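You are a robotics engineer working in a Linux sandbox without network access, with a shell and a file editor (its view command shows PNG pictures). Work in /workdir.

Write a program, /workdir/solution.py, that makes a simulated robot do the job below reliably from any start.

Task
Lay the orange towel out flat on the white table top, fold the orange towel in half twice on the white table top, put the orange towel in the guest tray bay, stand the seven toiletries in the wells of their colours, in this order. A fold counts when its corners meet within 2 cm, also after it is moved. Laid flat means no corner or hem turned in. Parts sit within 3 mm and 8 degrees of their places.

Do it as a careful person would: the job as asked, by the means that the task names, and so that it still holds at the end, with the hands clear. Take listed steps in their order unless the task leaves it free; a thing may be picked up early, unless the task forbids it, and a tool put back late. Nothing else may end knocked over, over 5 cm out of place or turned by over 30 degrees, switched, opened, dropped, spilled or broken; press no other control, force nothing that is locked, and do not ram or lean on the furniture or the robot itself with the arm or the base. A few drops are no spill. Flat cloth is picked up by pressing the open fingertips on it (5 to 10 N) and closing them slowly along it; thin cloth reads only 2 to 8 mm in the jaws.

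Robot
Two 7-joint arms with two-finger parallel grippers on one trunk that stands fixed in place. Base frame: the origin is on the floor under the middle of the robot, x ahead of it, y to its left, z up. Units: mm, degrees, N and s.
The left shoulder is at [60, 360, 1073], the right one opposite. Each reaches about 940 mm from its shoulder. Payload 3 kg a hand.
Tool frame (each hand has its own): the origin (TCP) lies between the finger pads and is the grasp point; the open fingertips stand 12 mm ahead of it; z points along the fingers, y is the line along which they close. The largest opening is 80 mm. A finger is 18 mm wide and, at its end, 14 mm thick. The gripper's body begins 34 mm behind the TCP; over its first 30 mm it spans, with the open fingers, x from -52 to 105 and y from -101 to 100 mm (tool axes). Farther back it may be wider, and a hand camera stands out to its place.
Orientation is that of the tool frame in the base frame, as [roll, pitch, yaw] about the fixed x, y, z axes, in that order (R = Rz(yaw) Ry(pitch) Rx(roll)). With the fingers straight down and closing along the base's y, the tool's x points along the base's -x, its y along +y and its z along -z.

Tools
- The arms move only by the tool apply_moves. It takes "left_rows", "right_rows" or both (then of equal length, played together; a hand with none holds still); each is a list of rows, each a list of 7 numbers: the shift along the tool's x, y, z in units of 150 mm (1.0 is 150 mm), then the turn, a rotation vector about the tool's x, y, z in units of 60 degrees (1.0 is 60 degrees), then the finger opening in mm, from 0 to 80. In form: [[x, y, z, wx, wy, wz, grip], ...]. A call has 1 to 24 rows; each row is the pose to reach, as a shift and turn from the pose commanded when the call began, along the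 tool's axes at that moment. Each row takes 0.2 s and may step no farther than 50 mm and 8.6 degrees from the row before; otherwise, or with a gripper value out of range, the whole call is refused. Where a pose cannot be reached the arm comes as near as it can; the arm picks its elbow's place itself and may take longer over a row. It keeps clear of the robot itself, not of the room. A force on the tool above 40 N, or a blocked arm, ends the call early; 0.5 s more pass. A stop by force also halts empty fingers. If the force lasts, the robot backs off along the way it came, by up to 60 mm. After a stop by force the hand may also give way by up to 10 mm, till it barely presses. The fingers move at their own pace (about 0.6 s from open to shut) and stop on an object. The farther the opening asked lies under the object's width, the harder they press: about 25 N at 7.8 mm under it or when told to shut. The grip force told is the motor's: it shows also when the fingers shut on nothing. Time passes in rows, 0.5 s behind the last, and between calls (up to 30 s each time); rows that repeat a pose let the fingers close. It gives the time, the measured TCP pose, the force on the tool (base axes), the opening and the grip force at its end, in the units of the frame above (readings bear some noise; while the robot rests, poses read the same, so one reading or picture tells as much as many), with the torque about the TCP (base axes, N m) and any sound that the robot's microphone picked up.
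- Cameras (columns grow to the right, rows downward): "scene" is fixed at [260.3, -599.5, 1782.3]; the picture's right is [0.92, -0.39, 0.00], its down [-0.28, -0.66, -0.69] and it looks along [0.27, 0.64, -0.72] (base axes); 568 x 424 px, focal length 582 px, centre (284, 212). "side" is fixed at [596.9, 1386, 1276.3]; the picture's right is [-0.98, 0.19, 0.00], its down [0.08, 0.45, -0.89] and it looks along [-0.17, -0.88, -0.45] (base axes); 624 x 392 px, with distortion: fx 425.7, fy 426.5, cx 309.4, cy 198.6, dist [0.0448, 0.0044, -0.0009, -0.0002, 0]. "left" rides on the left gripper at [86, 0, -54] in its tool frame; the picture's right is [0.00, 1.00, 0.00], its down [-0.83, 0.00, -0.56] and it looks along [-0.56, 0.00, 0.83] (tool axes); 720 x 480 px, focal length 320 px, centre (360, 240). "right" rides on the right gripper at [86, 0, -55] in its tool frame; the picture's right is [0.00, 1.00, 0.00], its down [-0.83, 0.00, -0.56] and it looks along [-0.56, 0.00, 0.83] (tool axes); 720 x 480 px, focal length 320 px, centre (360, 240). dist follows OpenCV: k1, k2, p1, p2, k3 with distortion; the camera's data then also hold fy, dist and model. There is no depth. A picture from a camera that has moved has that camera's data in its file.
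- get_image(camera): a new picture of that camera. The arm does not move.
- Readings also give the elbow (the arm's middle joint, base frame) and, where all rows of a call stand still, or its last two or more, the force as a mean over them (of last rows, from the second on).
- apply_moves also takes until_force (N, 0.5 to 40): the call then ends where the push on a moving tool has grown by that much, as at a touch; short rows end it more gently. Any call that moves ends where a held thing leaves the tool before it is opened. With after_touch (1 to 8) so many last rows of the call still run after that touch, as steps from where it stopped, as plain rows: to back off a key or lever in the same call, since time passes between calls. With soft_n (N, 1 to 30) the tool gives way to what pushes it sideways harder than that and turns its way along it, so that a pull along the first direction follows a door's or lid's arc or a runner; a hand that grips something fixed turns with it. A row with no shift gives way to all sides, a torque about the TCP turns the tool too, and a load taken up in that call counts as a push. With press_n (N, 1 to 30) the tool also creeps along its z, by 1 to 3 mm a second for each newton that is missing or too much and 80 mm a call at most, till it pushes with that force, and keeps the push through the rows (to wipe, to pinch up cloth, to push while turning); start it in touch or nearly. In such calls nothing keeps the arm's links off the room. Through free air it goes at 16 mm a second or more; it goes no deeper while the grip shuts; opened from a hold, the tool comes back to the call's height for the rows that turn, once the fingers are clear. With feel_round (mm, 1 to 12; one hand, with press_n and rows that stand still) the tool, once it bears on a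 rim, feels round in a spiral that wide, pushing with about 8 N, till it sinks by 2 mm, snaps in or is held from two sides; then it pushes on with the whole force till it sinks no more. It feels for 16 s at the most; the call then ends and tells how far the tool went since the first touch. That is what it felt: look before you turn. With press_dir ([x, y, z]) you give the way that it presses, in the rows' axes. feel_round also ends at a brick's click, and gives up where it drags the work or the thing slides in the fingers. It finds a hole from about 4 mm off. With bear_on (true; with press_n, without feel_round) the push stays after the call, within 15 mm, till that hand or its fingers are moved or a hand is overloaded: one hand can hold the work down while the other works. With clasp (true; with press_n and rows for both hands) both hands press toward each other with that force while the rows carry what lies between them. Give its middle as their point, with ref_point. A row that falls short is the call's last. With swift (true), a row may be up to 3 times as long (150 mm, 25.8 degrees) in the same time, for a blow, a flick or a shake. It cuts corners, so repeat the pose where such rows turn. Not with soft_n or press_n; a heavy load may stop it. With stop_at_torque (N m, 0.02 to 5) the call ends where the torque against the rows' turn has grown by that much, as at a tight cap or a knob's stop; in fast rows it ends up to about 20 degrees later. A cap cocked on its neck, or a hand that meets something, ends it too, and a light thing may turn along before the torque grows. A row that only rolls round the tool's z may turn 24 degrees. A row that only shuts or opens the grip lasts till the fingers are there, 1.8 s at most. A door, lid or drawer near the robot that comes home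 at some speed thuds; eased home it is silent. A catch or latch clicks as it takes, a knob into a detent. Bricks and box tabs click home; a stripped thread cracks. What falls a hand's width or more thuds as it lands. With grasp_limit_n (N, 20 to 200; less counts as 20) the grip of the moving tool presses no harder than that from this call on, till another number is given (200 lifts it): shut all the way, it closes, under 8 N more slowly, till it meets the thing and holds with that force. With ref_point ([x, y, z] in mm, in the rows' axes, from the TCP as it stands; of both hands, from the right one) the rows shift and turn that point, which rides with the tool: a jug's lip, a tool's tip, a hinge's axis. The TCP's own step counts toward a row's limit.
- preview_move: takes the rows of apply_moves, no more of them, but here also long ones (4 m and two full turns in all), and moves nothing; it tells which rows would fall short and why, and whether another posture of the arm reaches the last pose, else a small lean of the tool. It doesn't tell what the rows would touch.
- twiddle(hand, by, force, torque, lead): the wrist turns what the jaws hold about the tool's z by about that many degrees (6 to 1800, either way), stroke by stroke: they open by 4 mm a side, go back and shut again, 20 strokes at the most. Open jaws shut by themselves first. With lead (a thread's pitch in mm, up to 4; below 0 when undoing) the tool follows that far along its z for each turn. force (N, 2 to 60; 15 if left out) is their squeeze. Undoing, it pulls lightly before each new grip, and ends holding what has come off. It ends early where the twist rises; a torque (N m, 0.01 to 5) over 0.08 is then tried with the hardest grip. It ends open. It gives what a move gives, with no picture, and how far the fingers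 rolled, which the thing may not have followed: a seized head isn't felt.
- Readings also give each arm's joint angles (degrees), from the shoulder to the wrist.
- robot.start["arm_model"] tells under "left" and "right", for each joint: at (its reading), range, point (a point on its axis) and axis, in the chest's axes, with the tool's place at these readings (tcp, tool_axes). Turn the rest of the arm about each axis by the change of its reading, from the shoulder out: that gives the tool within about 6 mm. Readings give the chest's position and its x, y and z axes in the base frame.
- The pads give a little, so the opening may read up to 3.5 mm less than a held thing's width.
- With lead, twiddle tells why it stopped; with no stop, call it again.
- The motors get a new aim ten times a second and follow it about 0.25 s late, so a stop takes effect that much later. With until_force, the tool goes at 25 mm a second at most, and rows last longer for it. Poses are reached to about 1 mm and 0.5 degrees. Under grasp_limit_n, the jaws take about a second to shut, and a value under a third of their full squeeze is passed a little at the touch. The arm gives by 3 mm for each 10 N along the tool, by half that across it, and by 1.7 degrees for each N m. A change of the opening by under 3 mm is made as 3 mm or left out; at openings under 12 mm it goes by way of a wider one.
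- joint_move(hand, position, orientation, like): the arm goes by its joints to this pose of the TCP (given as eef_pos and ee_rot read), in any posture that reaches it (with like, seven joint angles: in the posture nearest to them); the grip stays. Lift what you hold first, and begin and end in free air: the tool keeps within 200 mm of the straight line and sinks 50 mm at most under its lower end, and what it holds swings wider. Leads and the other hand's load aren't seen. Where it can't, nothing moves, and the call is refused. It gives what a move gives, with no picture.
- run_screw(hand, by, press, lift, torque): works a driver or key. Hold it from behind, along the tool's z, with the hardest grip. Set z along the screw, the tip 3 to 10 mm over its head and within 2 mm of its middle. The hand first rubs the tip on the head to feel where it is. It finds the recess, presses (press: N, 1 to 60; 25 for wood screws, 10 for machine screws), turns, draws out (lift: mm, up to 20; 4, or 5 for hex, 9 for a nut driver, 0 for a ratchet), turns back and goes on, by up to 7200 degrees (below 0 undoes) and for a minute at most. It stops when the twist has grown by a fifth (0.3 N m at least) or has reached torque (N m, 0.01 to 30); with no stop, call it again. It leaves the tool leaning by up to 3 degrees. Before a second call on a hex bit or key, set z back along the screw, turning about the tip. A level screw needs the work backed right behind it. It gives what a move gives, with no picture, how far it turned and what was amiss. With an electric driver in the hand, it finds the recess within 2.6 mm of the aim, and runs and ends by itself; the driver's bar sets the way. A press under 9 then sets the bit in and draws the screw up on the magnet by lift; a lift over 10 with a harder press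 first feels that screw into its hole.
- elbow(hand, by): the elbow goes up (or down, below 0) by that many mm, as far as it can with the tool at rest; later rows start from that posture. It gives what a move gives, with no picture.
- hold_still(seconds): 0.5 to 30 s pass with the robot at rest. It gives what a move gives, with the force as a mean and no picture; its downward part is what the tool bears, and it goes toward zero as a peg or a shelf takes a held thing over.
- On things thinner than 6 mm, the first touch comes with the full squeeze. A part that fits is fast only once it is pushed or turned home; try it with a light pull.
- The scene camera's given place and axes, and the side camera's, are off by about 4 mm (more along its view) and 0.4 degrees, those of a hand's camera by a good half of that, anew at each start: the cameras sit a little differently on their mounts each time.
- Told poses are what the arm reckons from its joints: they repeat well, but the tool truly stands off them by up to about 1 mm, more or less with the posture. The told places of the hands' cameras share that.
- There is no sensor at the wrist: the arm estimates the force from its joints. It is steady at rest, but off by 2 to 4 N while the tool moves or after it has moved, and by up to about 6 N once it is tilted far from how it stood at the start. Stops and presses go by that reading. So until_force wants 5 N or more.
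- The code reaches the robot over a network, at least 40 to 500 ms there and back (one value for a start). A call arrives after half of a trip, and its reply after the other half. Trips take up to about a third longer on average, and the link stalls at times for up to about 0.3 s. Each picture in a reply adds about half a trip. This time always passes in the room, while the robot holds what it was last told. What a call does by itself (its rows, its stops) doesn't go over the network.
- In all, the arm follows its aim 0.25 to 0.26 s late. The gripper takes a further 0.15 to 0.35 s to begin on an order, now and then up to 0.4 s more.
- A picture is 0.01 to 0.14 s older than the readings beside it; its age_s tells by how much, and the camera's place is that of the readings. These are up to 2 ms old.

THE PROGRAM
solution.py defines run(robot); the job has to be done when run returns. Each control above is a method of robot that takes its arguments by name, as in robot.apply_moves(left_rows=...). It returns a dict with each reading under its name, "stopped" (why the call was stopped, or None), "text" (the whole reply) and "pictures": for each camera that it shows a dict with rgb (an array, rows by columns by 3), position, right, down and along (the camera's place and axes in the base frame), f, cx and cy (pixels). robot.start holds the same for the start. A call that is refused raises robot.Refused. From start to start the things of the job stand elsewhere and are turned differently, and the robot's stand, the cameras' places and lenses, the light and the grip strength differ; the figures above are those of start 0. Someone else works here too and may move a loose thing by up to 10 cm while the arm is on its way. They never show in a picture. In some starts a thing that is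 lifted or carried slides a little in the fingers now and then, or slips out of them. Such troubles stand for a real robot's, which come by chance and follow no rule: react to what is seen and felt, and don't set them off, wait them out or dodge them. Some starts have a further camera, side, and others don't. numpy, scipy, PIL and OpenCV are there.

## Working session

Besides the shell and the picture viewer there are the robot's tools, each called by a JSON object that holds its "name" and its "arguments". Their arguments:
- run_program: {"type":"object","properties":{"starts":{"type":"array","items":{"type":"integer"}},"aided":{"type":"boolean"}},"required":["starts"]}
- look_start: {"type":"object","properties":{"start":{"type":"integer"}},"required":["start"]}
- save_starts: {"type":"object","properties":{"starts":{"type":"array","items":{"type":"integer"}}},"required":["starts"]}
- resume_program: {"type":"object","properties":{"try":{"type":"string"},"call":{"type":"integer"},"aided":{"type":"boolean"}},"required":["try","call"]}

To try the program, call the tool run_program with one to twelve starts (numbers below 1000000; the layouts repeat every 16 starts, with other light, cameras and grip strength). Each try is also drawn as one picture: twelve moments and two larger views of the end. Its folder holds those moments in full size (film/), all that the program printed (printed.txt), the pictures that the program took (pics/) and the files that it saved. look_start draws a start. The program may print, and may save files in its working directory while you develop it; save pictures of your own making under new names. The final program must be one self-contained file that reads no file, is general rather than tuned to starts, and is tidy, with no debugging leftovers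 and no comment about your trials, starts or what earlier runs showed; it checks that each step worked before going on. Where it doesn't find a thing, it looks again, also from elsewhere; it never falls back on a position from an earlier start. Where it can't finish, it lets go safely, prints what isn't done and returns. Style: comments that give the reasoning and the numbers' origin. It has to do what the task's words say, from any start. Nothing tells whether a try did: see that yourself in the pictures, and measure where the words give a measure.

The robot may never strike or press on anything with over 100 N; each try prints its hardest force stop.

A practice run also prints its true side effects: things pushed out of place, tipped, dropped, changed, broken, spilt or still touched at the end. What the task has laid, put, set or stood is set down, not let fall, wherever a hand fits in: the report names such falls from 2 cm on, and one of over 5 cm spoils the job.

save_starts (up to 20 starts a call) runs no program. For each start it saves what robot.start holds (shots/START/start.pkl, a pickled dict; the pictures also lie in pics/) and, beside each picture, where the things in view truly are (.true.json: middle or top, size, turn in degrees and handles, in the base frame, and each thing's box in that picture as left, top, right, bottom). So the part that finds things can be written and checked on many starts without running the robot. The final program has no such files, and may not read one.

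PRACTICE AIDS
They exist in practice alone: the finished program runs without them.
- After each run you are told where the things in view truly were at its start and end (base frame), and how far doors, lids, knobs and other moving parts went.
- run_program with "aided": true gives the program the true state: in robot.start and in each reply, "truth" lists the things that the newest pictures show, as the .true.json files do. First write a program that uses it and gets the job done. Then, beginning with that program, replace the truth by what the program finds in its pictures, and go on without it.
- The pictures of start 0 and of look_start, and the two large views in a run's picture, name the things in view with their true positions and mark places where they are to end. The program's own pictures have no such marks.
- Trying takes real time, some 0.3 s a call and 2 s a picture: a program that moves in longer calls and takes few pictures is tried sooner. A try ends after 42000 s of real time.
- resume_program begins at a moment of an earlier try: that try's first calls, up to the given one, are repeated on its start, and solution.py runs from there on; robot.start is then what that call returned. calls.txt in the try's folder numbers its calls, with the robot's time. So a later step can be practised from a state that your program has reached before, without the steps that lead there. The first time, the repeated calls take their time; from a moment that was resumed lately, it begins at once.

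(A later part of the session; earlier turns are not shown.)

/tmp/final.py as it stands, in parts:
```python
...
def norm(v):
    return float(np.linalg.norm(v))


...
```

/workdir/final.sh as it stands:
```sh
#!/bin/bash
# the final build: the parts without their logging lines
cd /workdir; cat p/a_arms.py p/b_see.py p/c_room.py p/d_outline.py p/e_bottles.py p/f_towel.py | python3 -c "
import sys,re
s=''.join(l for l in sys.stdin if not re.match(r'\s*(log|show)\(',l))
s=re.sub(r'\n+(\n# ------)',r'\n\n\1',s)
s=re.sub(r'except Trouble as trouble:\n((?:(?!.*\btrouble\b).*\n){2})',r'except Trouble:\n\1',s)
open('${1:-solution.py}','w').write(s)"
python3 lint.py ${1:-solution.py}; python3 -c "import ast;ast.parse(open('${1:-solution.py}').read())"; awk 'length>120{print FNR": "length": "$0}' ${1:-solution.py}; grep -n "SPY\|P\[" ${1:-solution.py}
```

{"name": "run_program", "arguments": {"starts": [206,207,209,210,211,212,213,214,215,216,217,218], "aided": false}}

```text
start 206: the program ran to its end; ended at 629 s after 253 calls; force stops 0; side effects: none; picture: runs/088_start206/film.png
truly, at the start (base frame, mm): orange towel middle [461.0, 125.0, 762.0], its own corners [[398.0, 102.0, 743.0], [449.0, 6.0, 746.0], [574.0, 245.0, 744.0], [373.0, 146.0, 753.0]], 26% lying open; white table top top [565.0, -10.0, 740.0], turned -90.0 degrees; guest tray bay top [440.0, -268.0, 746.0], turned -90.0 degrees; green shampoo miniature middle [760.0, -65.0, 782.0], turned 88.0 degrees; yellow conditioner miniature middle [741.0, -126.0, 782.0], turned 91.0 degrees; blue shower gel miniature middle [643.0, -217.0, 777.0], turned 144.0 degrees; pink body lotion miniature middle [821.0, -288.0, 777.0], turned 35.0 degrees; purple bath foam miniature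 middle [754.0, -478.0, 785.0], turned 65.0 degrees; white hand wash miniature middle [697.0, -398.0, 779.0], turned -58.0 degrees; red face cream pot middle [679.0, -484.0, 765.0], turned 37.0 degrees; hand towel middle [832.0, -56.0, 965.0], its own corners [[837.0, -196.0, 828.0], [844.0, 85.0, 835.0], [824.0, 77.0, 853.0], [824.0, -194.0, 859.0]], 8% lying open; bamboo guest tray middle [440.0, -300.0, 753.0], turned -90.0 degrees
truly, at the end (base frame, mm): orange towel middle [444.0, -267.0, 759.0], its own corners [[560.0, -197.0, 755.0], [556.0, -195.0, 749.0], [556.0, -193.0, 769.0], [560.0, -193.0, 762.0]], 26% lying open; white table top top [565.0, -10.0, 740.0], turned -90.0 degrees; guest tray bay top [440.0, -268.0, 746.0], turned -90.0 degrees; green shampoo miniature middle [575.0, -418.0, 788.0], turned -132.0 degrees; yellow conditioner miniature middle [529.0, -418.0, 788.0], turned 111.0 degrees; blue shower gel miniature middle [485.0, -417.0, 783.0], turned 143.0 degrees; pink body lotion miniature middle [440.0, -418.0, 783.0], turned 15.0 degrees; purple bath foam miniature middle [394.0, -417.0, 790.0], turned -156.0 degrees; white hand wash miniature middle [350.0, -417.0, 785.0], turned -108.0 degrees; red face cream pot middle [305.0, -418.0, 771.0], turned 148.0 degrees; folded pyjama top middle [487.0, 743.0, 771.0], turned -89.0 degrees; folded pyjama top middle [490.0, 748.0, 750.0], turned -91.0 degrees

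start 207: the program ran to its end; ended at 1103 s after 442 calls; force stops 0; side effects: none; picture: runs/088_start207/film.png
truly, at the start (base frame, mm): orange towel middle [579.0, 184.0, 762.0], its own corners [[517.0, 164.0, 743.0], [573.0, 72.0, 743.0], [686.0, 301.0, 744.0], [466.0, 198.0, 757.0]], 27% lying open; white table top top [615.0, 90.0, 740.0], turned -90.0 degrees; guest tray bay top [490.0, -168.0, 746.0], turned -90.0 degrees; green shampoo miniature middle [721.0, 183.0, 782.0], turned -132.0 degrees; yellow conditioner miniature middle [785.0, -152.0, 782.0], turned -107.0 degrees; blue shower gel miniature middle [856.0, -142.0, 777.0], turned -179.0 degrees; pink body lotion miniature middle [711.0, -226.0, 777.0], turned 49.0 degrees; purple bath foam miniature middle [829.0, -368.0, 785.0], turned -43.0 degrees; white hand wash miniature middle [773.0, 50.0, 779.0], turned 143.0 degrees; red face cream pot middle [699.0, 54.0, 765.0], turned 82.0 degrees; hand towel middle [882.0, 44.0, 965.0], its own corners [[887.0, -96.0, 828.0], [894.0, 185.0, 835.0], [874.0, 177.0, 853.0], [874.0, -94.0, 859.0]], 8% lying open; bamboo guest tray middle [490.0, -200.0, 753.0], turned -90.0 degrees
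truly, at the end (base frame, mm): orange towel middle [493.0, -165.0, 760.0], its own corners [[610.0, -95.0, 760.0], [605.0, -94.0, 768.0], [609.0, -90.0, 750.0], [612.0, -99.0, 755.0]], 25% lying open; white table top top [615.0, 90.0, 740.0], turned -90.0 degrees; guest tray bay top [490.0, -168.0, 746.0], turned -90.0 degrees; green shampoo miniature middle [625.0, -318.0, 788.0], turned 159.0 degrees; yellow conditioner miniature middle [580.0, -319.0, 788.0], turned -107.0 degrees; blue shower gel miniature middle [536.0, -318.0, 783.0], turned -169.0 degrees; pink body lotion miniature middle [490.0, -318.0, 783.0], turned 48.0 degrees; purple bath foam miniature middle [444.0, -318.0, 790.0], turned -4.0 degrees; white hand wash miniature middle [400.0, -317.0, 785.0], turned 103.0 degrees; red face cream pot middle [356.0, -317.0, 771.0], turned 81.0 degrees; folded pyjama top middle [537.0, 843.0, 771.0], turned -89.0 degrees; folded pyjama top middle [540.0, 848.0, 750.0], turned -91.0 degrees
Starting the towel over, since the corners have come apart.

start 209: the program ran to its end; ended at 553 s after 254 calls; force stops 0; side effects: none; picture: runs/088_start209/film.png
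truly, at the start (base frame, mm): orange towel middle [577.0, 56.0, 762.0], its own corners [[526.0, 19.0, 743.0], [616.0, -50.0, 744.0], [628.0, 205.0, 744.0], [507.0, 12.0, 760.0]], 25% lying open; white table top top [665.0, -60.0, 740.0], turned -90.0 degrees; guest tray bay top [540.0, -318.0, 746.0], turned -90.0 degrees; green shampoo miniature middle [824.0, -285.0, 782.0], turned -127.0 degrees; yellow conditioner miniature middle [835.0, -74.0, 782.0], turned 84.0 degrees; blue shower gel miniature middle [728.0, -164.0, 777.0], turned 76.0 degrees; pink body lotion miniature middle [848.0, -455.0, 777.0], turned 170.0 degrees; purple bath foam miniature middle [841.0, -349.0, 785.0], turned -29.0 degrees; white hand wash miniature middle [888.0, -296.0, 779.0], turned -32.0 degrees; red face cream pot middle [749.0, -223.0, 765.0], turned 104.0 degrees; bamboo guest tray middle [540.0, -350.0, 753.0], turned -90.0 degrees; hand towel middle [932.0, -105.0, 965.0], its own corners [[937.0, -246.0, 828.0], [944.0, 35.0, 835.0], [924.0, 27.0, 853.0], [924.0, -244.0, 859.0]], 8% lying open
truly, at the end (base frame, mm): orange towel middle [547.0, -316.0, 759.0], its own corners [[663.0, -242.0, 755.0], [655.0, -236.0, 749.0], [658.0, -240.0, 770.0], [659.0, -241.0, 761.0]], 26% lying open; white table top top [665.0, -60.0, 740.0], turned -90.0 degrees; guest tray bay top [540.0, -318.0, 746.0], turned -90.0 degrees; green shampoo miniature middle [676.0, -467.0, 788.0], turned -127.0 degrees; yellow conditioner miniature middle [630.0, -468.0, 788.0], turned 43.0 degrees; blue shower gel miniature middle [585.0, -468.0, 783.0], turned 107.0 degrees; pink body lotion miniature middle [540.0, -468.0, 783.0], turned 139.0 degrees; purple bath foam miniature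 middle [494.0, -468.0, 790.0], turned -119.0 degrees; white hand wash miniature middle [450.0, -467.0, 785.0], turned -11.0 degrees; red face cream pot middle [405.0, -467.0, 771.0], turned 112.0 degrees; folded pyjama top middle [587.0, 693.0, 771.0], turned -89.0 degrees; folded pyjama top middle [590.0, 698.0, 750.0], turned -91.0 degrees

start 210: the program ran to its end; ended at 594 s after 243 calls; force stops 0; side effects: none; picture: runs/088_start210/film.png
truly, at the start (base frame, mm): orange towel middle [484.0, 142.0, 763.0], its own corners [[437.0, 98.0, 743.0], [525.0, 34.0, 745.0], [534.0, 290.0, 744.0], [413.0, 103.0, 769.0]], 25% lying open; white table top top [565.0, 40.0, 740.0], turned -90.0 degrees; guest tray bay top [440.0, -218.0, 746.0], turned -90.0 degrees; green shampoo miniature middle [712.0, 6.0, 782.0], turned -133.0 degrees; yellow conditioner miniature middle [801.0, -187.0, 782.0], turned 49.0 degrees; blue shower gel miniature middle [690.0, -220.0, 777.0], turned 156.0 degrees; pink body lotion miniature middle [605.0, -490.0, 777.0], turned 99.0 degrees; purple bath foam miniature middle [830.0, -397.0, 785.0], turned -3.0 degrees; white hand wash miniature middle [547.0, -37.0, 779.0], turned -98.0 degrees; red face cream pot middle [719.0, -88.0, 765.0], turned -111.0 degrees; hand towel middle [832.0, -6.0, 965.0], its own corners [[837.0, -146.0, 828.0], [844.0, 134.0, 835.0], [824.0, 126.0, 853.0], [824.0, -144.0, 859.0]], 8% lying open; bamboo guest tray middle [440.0, -250.0, 753.0], turned -90.0 degrees
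truly, at the end (base frame, mm): orange towel middle [436.0, -215.0, 761.0], its own corners [[545.0, -139.0, 754.0], [535.0, -132.0, 749.0], [545.0, -135.0, 771.0], [547.0, -133.0, 759.0]], 25% lying open; guest tray bay top [440.0, -218.0, 746.0], turned -90.0 degrees; green shampoo miniature middle [575.0, -368.0, 788.0], turned -134.0 degrees; yellow conditioner miniature middle [530.0, -368.0, 788.0], turned 80.0 degrees; blue shower gel miniature middle [485.0, -368.0, 783.0], turned -164.0 degrees; pink body lotion miniature middle [440.0, -368.0, 783.0], turned 99.0 degrees; purple bath foam miniature middle [394.0, -367.0, 790.0], turned 48.0 degrees; white hand wash miniature middle [351.0, -367.0, 785.0], turned -78.0 degrees; red face cream pot middle [305.0, -368.0, 771.0], turned 130.0 degrees; folded pyjama top middle [487.0, 793.0, 771.0], turned -89.0 degrees; folded pyjama top middle [490.0, 797.0, 750.0], turned -91.0 degrees

start 211: the program ran to its end; ended at 586 s after 258 calls; force stops 0; side effects: none; picture: runs/088_start211/film.png
truly, at the start (base frame, mm): orange towel middle [516.0, 137.0, 760.0], its own corners [[472.0, 92.0, 743.0], [566.0, 33.0, 743.0], [570.0, 287.0, 744.0], [370.0, 145.0, 743.0]], 28% lying open; white table top top [665.0, -60.0, 740.0], turned -90.0 degrees; guest tray bay top [540.0, -318.0, 746.0], turned -90.0 degrees; green shampoo miniature middle [726.0, -159.0, 782.0], turned -86.0 degrees; yellow conditioner miniature middle [851.0, -420.0, 782.0], turned 165.0 degrees; blue shower gel miniature middle [803.0, -509.0, 777.0], turned 176.0 degrees; pink body lotion miniature middle [779.0, -267.0, 777.0], turned 24.0 degrees; purple bath foam miniature middle [597.0, -134.0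, 785.0], turned -25.0 degrees; white hand wash miniature middle [806.0, 4.0, 779.0], turned 126.0 degrees; red face cream pot middle [760.0, -108.0, 765.0], turned -13.0 degrees; bamboo guest tray middle [540.0, -350.0, 753.0], turned -90.0 degrees; hand towel middle [932.0, -106.0, 965.0], its own corners [[937.0, -246.0, 828.0], [944.0, 34.0, 835.0], [924.0, 26.0, 853.0], [924.0, -244.0, 859.0]], 8% lying open
truly, at the end (base frame, mm): orange towel middle [538.0, -314.0, 759.0], its own corners [[658.0, -250.0, 755.0], [657.0, -249.0, 749.0], [654.0, -248.0, 771.0], [656.0, -248.0, 761.0]], 26% lying open; white table top top [665.0, -60.0, 740.0], turned -90.0 degrees; guest tray bay top [540.0, -318.0, 746.0], turned -90.0 degrees; green shampoo miniature middle [676.0, -467.0, 788.0], turned -97.0 degrees; yellow conditioner miniature middle [629.0, -468.0, 788.0], turned -155.0 degrees; blue shower gel miniature middle [585.0, -467.0, 783.0], turned 166.0 degrees; pink body lotion miniature middle [541.0, -468.0, 783.0], turned 30.0 degrees; purple bath foam miniature middle [495.0, -468.0, 790.0], turned -66.0 degrees; white hand wash miniature middle [450.0, -468.0, 785.0], turned 65.0 degrees; red face cream pot middle [405.0, -469.0, 771.0], turned -23.0 degrees; folded pyjama top middle [587.0, 693.0, 771.0], turned -89.0 degrees; folded pyjama top middle [590.0, 697.0, 750.0], turned -91.0 degrees

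start 212: the program ran to its end; ended at 765 s after 332 calls; force stops 0; side effects: none; picture: runs/088_start212/film.png
truly, at the start (base frame, mm): orange towel middle [546.0, 115.0, 761.0], its own corners [[492.0, 69.0, 743.0], [594.0, 17.0, 743.0], [601.0, 267.0, 744.0], [427.0, 85.0, 743.0]], 27% lying open; white table top top [615.0, -10.0, 740.0], turned -90.0 degrees; guest tray bay top [490.0, -268.0, 746.0], turned -90.0 degrees; green shampoo miniature middle [695.0, -14.0, 782.0], turned -179.0 degrees; yellow conditioner miniature middle [671.0, -111.0, 782.0], turned 55.0 degrees; blue shower gel miniature middle [787.0, -310.0, 777.0], turned 160.0 degrees; pink body lotion miniature middle [589.0, -523.0, 777.0], turned 6.0 degrees; purple bath foam miniature middle [720.0, 46.0, 785.0], turned 2.0 degrees; white hand wash miniature middle [787.0, 59.0, 779.0], turned -153.0 degrees; red face cream pot middle [775.0, -203.0, 765.0], turned -80.0 degrees; bamboo guest tray middle [490.0, -300.0, 753.0], turned -90.0 degrees; hand towel middle [882.0, -56.0, 965.0], its own corners [[887.0, -196.0, 828.0], [894.0, 85.0, 835.0], [874.0, 77.0, 853.0], [874.0, -194.0, 859.0]], 8% lying open
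truly, at the end (base frame, mm): orange towel middle [493.0, -270.0, 759.0], its own corners [[616.0, -208.0, 755.0], [611.0, -204.0, 749.0], [604.0, -198.0, 770.0], [615.0, -203.0, 761.0]], 26% lying open; white table top top [615.0, -10.0, 740.0], turned -90.0 degrees; guest tray bay top [490.0, -268.0, 746.0], turned -90.0 degrees; green shampoo miniature middle [625.0, -417.0, 788.0], turned -128.0 degrees; yellow conditioner miniature middle [581.0, -417.0, 788.0], turned 15.0 degrees; blue shower gel miniature middle [535.0, -417.0, 783.0], turned 160.0 degrees; pink body lotion miniature middle [490.0, -417.0, 783.0], turned 6.0 degrees; purple bath foam miniature middle [445.0, -417.0, 790.0], turned 161.0 degrees; white hand wash miniature middle [400.0, -417.0, 785.0], turned -3.0 degrees; red face cream pot middle [355.0, -419.0, 771.0], turned -161.0 degrees; folded pyjama top middle [537.0, 743.0, 771.0], turned -89.0 degrees; folded pyjama top middle [540.0, 748.0, 750.0], turned -91.0 degrees

start 213: the program ran to its end; ended at 673 s after 273 calls; force stops 0; side effects: none; picture: runs/088_start213/film.png
truly, at the start (base frame, mm): orange towel middle [497.0, 103.0, 764.0], its own corners [[428.0, 78.0, 743.0], [514.0, -4.0, 743.0], [567.0, 233.0, 743.0], [391.0, 96.0, 743.0]], 24% lying open; white table top top [565.0, 40.0, 740.0], turned -90.0 degrees; guest tray bay top [440.0, -218.0, 746.0], turned -90.0 degrees; green shampoo miniature middle [753.0, -338.0, 782.0], turned -30.0 degrees; yellow conditioner miniature middle [803.0, -104.0, 782.0], turned -153.0 degrees; blue shower gel miniature middle [732.0, 40.0, 777.0], turned 66.0 degrees; pink body lotion miniature middle [702.0, -223.0, 777.0], turned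 -153.0 degrees; purple bath foam miniature middle [773.0, -182.0, 785.0], turned -51.0 degrees; white hand wash miniature middle [596.0, -59.0, 779.0], turned -47.0 degrees; red face cream pot middle [818.0, -257.0, 765.0], turned 159.0 degrees; bamboo guest tray middle [440.0, -250.0, 753.0], turned -90.0 degrees; hand towel middle [832.0, -6.0, 965.0], its own corners [[837.0, -146.0, 828.0], [844.0, 135.0, 835.0], [824.0, 127.0, 853.0], [824.0, -144.0, 859.0]], 8% lying open
truly, at the end (base frame, mm): orange towel middle [445.0, -217.0, 759.0], its own corners [[558.0, -142.0, 755.0], [554.0, -136.0, 749.0], [557.0, -142.0, 770.0], [559.0, -141.0, 761.0]], 26% lying open; white table top top [565.0, 40.0, 740.0], turned -90.0 degrees; guest tray bay top [440.0, -218.0, 746.0], turned -90.0 degrees; green shampoo miniature middle [575.0, -368.0, 788.0], turned -60.0 degrees; yellow conditioner miniature middle [531.0, -369.0, 788.0], turned -143.0 degrees; blue shower gel miniature middle [485.0, -368.0, 783.0], turned 106.0 degrees; pink body lotion miniature middle [441.0, -368.0, 783.0], turned -164.0 degrees; purple bath foam miniature middle [395.0, -367.0, 790.0], turned -22.0 degrees; white hand wash miniature middle [351.0, -367.0, 785.0], turned -27.0 degrees; red face cream pot middle [305.0, -368.0, 771.0], turned 109.0 degrees; folded pyjama top middle [487.0, 793.0, 771.0], turned -89.0 degrees; folded pyjama top middle [490.0, 798.0, 750.0], turned -91.0 degrees

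start 214: the program ran to its end; ended at 544 s after 223 calls; force stops 0; side effects: none; picture: runs/088_start214/film.png
truly, at the start (base frame, mm): orange towel middle [567.0, 154.0, 758.0], its own corners [[503.0, 118.0, 743.0], [579.0, 35.0, 743.0], [664.0, 288.0, 744.0], [428.0, 244.0, 744.0]], 32% lying open; white table top top [665.0, -60.0, 740.0], turned -90.0 degrees; guest tray bay top [540.0, -318.0, 746.0], turned -90.0 degrees; green shampoo miniature middle [929.0, -421.0, 782.0], turned -34.0 degrees; yellow conditioner miniature middle [826.0, -351.0, 782.0], turned 142.0 degrees; blue shower gel miniature middle [820.0, -219.0, 777.0], turned -80.0 degrees; pink body lotion miniature middle [745.0, -366.0, 777.0], turned 168.0 degrees; purple bath foam miniature middle [738.0, -484.0, 785.0], turned -38.0 degrees; white hand wash miniature middle [706.0, -134.0, 779.0], turned -15.0 degrees; red face cream pot middle [831.0, -423.0, 765.0], turned 140.0 degrees; bamboo guest tray middle [540.0, -350.0, 753.0], turned -90.0 degrees; hand towel middle [932.0, -106.0, 965.0], its own corners [[937.0, -246.0, 828.0], [944.0, 34.0, 835.0], [924.0, 26.0, 853.0], [924.0, -244.0, 859.0]], 8% lying open
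truly, at the end (base frame, mm): orange towel middle [546.0, -314.0, 759.0], its own corners [[663.0, -236.0, 751.0], [661.0, -242.0, 755.0], [656.0, -239.0, 761.0], [651.0, -238.0, 769.0]], 26% lying open; white table top top [665.0, -60.0, 740.0], turned -90.0 degrees; guest tray bay top [540.0, -318.0, 746.0], turned -90.0 degrees; green shampoo miniature middle [675.0, -468.0, 788.0], turned 67.0 degrees; yellow conditioner miniature middle [630.0, -468.0, 788.0], turned 142.0 degrees; blue shower gel miniature middle [585.0, -468.0, 783.0], turned -40.0 degrees; pink body lotion miniature middle [540.0, -467.0, 783.0], turned 138.0 degrees; purple bath foam miniature middle [495.0, -468.0, 790.0], turned 2.0 degrees; white hand wash miniature middle [450.0, -467.0, 785.0], turned 26.0 degrees; red face cream pot middle [405.0, -468.0, 771.0], turned 140.0 degrees; folded pyjama top middle [587.0, 693.0, 771.0], turned -89.0 degrees; folded pyjama top middle [590.0, 697.0, 750.0], turned -91.0 degrees

start 215: the program ran to its end; ended at 609 s after 274 calls; force stops 0; side effects: none; picture: runs/088_start215/film.png
truly, at the start (base frame, mm): orange towel middle [614.0, 132.0, 762.0], its own corners [[567.0, 91.0, 743.0], [654.0, 28.0, 746.0], [674.0, 274.0, 744.0], [499.0, 113.0, 747.0]], 25% lying open; white table top top [665.0, 40.0, 740.0], turned -90.0 degrees; guest tray bay top [540.0, -218.0, 746.0], turned -90.0 degrees; green shampoo miniature middle [776.0, -479.0, 782.0], turned 21.0 degrees; yellow conditioner miniature middle [830.0, -80.0, 782.0], turned -157.0 degrees; blue shower gel miniature middle [708.0, -464.0, 777.0], turned -96.0 degrees; pink body lotion miniature middle [887.0, -231.0, 777.0], turned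 -93.0 degrees; purple bath foam miniature middle [627.0, -34.0, 785.0], turned -129.0 degrees; white hand wash miniature middle [833.0, -170.0, 779.0], turned 66.0 degrees; red face cream pot middle [844.0, -294.0, 765.0], turned 17.0 degrees; bamboo guest tray middle [540.0, -250.0, 753.0], turned -90.0 degrees; hand towel middle [932.0, -6.0, 965.0], its own corners [[937.0, -146.0, 828.0], [944.0, 134.0, 835.0], [924.0, 126.0, 853.0], [924.0, -144.0, 859.0]], 8% lying open
truly, at the end (base frame, mm): orange towel middle [545.0, -218.0, 758.0], its own corners [[656.0, -139.0, 755.0], [657.0, -139.0, 749.0], [652.0, -144.0, 770.0], [658.0, -141.0, 760.0]], 26% lying open; white table top top [665.0, 40.0, 740.0], turned -90.0 degrees; guest tray bay top [540.0, -218.0, 746.0], turned -90.0 degrees; green shampoo miniature middle [676.0, -368.0, 788.0], turned 21.0 degrees; yellow conditioner miniature middle [631.0, -368.0, 788.0], turned -117.0 degrees; blue shower gel miniature middle [586.0, -368.0, 783.0], turned -76.0 degrees; pink body lotion miniature middle [539.0, -367.0, 783.0], turned -97.0 degrees; purple bath foam miniature middle [494.0, -368.0, 790.0], turned -55.0 degrees; white hand wash miniature middle [450.0, -368.0, 785.0], turned -4.0 degrees; red face cream pot middle [405.0, -368.0, 771.0], turned 33.0 degrees; folded pyjama top middle [587.0, 793.0, 771.0], turned -89.0 degrees; folded pyjama top middle [590.0, 797.0, 750.0], turned -91.0 degrees

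start 216: the program ran to its end; ended at 1044 s after 409 calls; force stops 0; side effects: none; picture: runs/088_start216/film.png
truly, at the start (base frame, mm): orange towel middle [489.0, 142.0, 761.0], its own corners [[402.0, 111.0, 743.0], [507.0, 34.0, 743.0], [617.0, 247.0, 743.0], [377.0, 255.0, 744.0]], 28% lying open; white table top top [615.0, -60.0, 740.0], turned -90.0 degrees; guest tray bay top [490.0, -318.0, 746.0], turned -90.0 degrees; green shampoo miniature middle [695.0, -291.0, 782.0], turned 138.0 degrees; yellow conditioner miniature middle [800.0, -334.0, 782.0], turned -166.0 degrees; blue shower gel miniature middle [737.0, -470.0, 777.0], turned 0.0 degrees; pink body lotion miniature middle [712.0, -64.0, 777.0], turned 33.0 degrees; purple bath foam miniature middle [696.0, -403.0, 785.0], turned 43.0 degrees; white hand wash miniature middle [754.0, 17.0, 779.0], turned -45.0 degrees; red face cream pot middle [862.0, -495.0, 765.0], turned 133.0 degrees; bamboo guest tray middle [490.0, -350.0, 753.0], turned -90.0 degrees; hand towel middle [882.0, -106.0, 965.0], its own corners [[887.0, -246.0, 828.0], [894.0, 34.0, 835.0], [874.0, 26.0, 853.0], [874.0, -244.0, 859.0]], 8% lying open
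truly, at the end (base frame, mm): orange towel middle [487.0, -316.0, 760.0], its own corners [[608.0, -256.0, 755.0], [610.0, -258.0, 749.0], [603.0, -250.0, 769.0], [606.0, -253.0, 760.0]], 25% lying open; white table top top [615.0, -60.0, 740.0], turned -90.0 degrees; guest tray bay top [490.0, -318.0, 746.0], turned -90.0 degrees; green shampoo miniature middle [625.0, -468.0, 788.0], turned 108.0 degrees; yellow conditioner miniature middle [580.0, -467.0, 788.0], turned -126.0 degrees; blue shower gel miniature middle [535.0, -468.0, 783.0], turned -81.0 degrees; pink body lotion miniature middle [491.0, -468.0, 783.0], turned 64.0 degrees; purple bath foam miniature middle [444.0, -467.0, 790.0], turned 83.0 degrees; white hand wash miniature middle [400.0, -467.0, 785.0], turned -23.0 degrees; red face cream pot middle [355.0, -468.0, 771.0], turned 153.0 degrees; folded pyjama top middle [537.0, 693.0, 771.0], turned -89.0 degrees; folded pyjama top middle [540.0, 697.0, 750.0], turned -91.0 degrees; bamboo guest tray middle [490.0, -350.0, 753.0], turned -90.0 degrees
Starting the towel over, since the corners have come apart.

start 217: the program ran to its end; ended at 594 s after 248 calls; force stops 0; side effects: none; picture: runs/088_start217/film.png
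truly, at the start (base frame, mm): orange towel middle [511.0, 182.0, 760.0], its own corners [[444.0, 150.0, 743.0], [528.0, 68.0, 743.0], [594.0, 318.0, 744.0], [397.0, 205.0, 769.0]], 28% lying open; white table top top [615.0, -10.0, 740.0], turned -90.0 degrees; guest tray bay top [490.0, -268.0, 746.0], turned -90.0 degrees; green shampoo miniature middle [718.0, -147.0, 782.0], turned 12.0 degrees; yellow conditioner miniature middle [623.0, -101.0, 782.0], turned 28.0 degrees; blue shower gel miniature middle [706.0, -87.0, 777.0], turned 73.0 degrees; pink body lotion miniature middle [783.0, -282.0, 777.0], turned -8.0 degrees; purple bath foam miniature middle [753.0, -488.0, 785.0], turned 145.0 degrees; white hand wash miniature middle [695.0, -252.0, 779.0], turned -70.0 degrees; red face cream pot middle [791.0, -223.0, 765.0], turned 129.0 degrees; bamboo guest tray middle [490.0, -300.0, 753.0], turned -90.0 degrees; hand towel middle [882.0, -56.0, 965.0], its own corners [[887.0, -196.0, 828.0], [894.0, 84.0, 835.0], [874.0, 76.0, 853.0], [874.0, -194.0, 859.0]], 8% lying open
truly, at the end (base frame, mm): orange towel middle [492.0, -267.0, 758.0], its own corners [[605.0, -191.0, 755.0], [604.0, -189.0, 749.0], [596.0, -190.0, 772.0], [607.0, -187.0, 760.0]], 26% lying open; white table top top [615.0, -10.0, 740.0], turned -90.0 degrees; guest tray bay top [490.0, -268.0, 746.0], turned -90.0 degrees; green shampoo miniature middle [625.0, -418.0, 788.0], turned 12.0 degrees; yellow conditioner miniature middle [580.0, -418.0, 788.0], turned 27.0 degrees; blue shower gel miniature middle [535.0, -418.0, 783.0], turned 13.0 degrees; pink body lotion miniature middle [491.0, -418.0, 783.0], turned -87.0 degrees; purple bath foam miniature middle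 [444.0, -418.0, 790.0], turned -176.0 degrees; white hand wash miniature middle [400.0, -418.0, 785.0], turned -50.0 degrees; red face cream pot middle [355.0, -418.0, 771.0], turned -111.0 degrees; folded pyjama top middle [537.0, 743.0, 771.0], turned -89.0 degrees; folded pyjama top middle [540.0, 747.0, 750.0], turned -91.0 degrees

start 218: the program ran to its end; ended at 562 s after 240 calls; force stops 0; side effects: none; picture: runs/088_start218/film.png
truly, at the start (base frame, mm): orange towel middle [689.0, 71.0, 762.0], its own corners [[625.0, 48.0, 743.0], [682.0, -41.0, 744.0], [805.0, 195.0, 744.0], [581.0, 98.0, 763.0]], 27% lying open; white table top top [715.0, -60.0, 740.0], turned -90.0 degrees; guest tray bay top [590.0, -318.0, 746.0], turned -90.0 degrees; green shampoo miniature middle [793.0, -366.0, 782.0], turned -135.0 degrees; yellow conditioner miniature middle [883.0, -309.0, 782.0], turned 124.0 degrees; blue shower gel miniature middle [889.0, -125.0, 777.0], turned 74.0 degrees; pink body lotion miniature middle [838.0, -205.0, 777.0], turned -99.0 degrees; purple bath foam miniature middle [856.0, -439.0, 785.0], turned -33.0 degrees; white hand wash miniature middle [716.0, -174.0, 779.0], turned -153.0 degrees; red face cream pot middle [788.0, -57.0, 765.0], turned 176.0 degrees; bamboo guest tray middle [590.0, -350.0, 753.0], turned -90.0 degrees
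truly, at the end (base frame, mm): orange towel middle [591.0, -311.0, 758.0], its own corners [[707.0, -238.0, 755.0], [702.0, -234.0, 749.0], [699.0, -240.0, 774.0], [706.0, -236.0, 761.0]], 26% lying open; white table top top [715.0, -60.0, 740.0], turned -90.0 degrees; guest tray bay top [590.0, -318.0, 746.0], turned -90.0 degrees; green shampoo miniature middle [725.0, -467.0, 788.0], turned -135.0 degrees; yellow conditioner miniature middle [680.0, -468.0, 788.0], turned 134.0 degrees; blue shower gel miniature middle [636.0, -467.0, 783.0], turned -6.0 degrees; pink body lotion miniature middle [590.0, -467.0, 783.0], turned -69.0 degrees; purple bath foam miniature middle [545.0, -468.0, 790.0], turned 16.0 degrees; white hand wash miniature middle [500.0, -467.0, 785.0], turned -153.0 degrees; red face cream pot middle [456.0, -468.0, 771.0], turned 176.0 degrees; folded pyjama top middle [637.0, 693.0, 771.0], turned -89.0 degrees; folded pyjama top middle [640.0, 698.0, 750.0], turned -91.0 degrees
```

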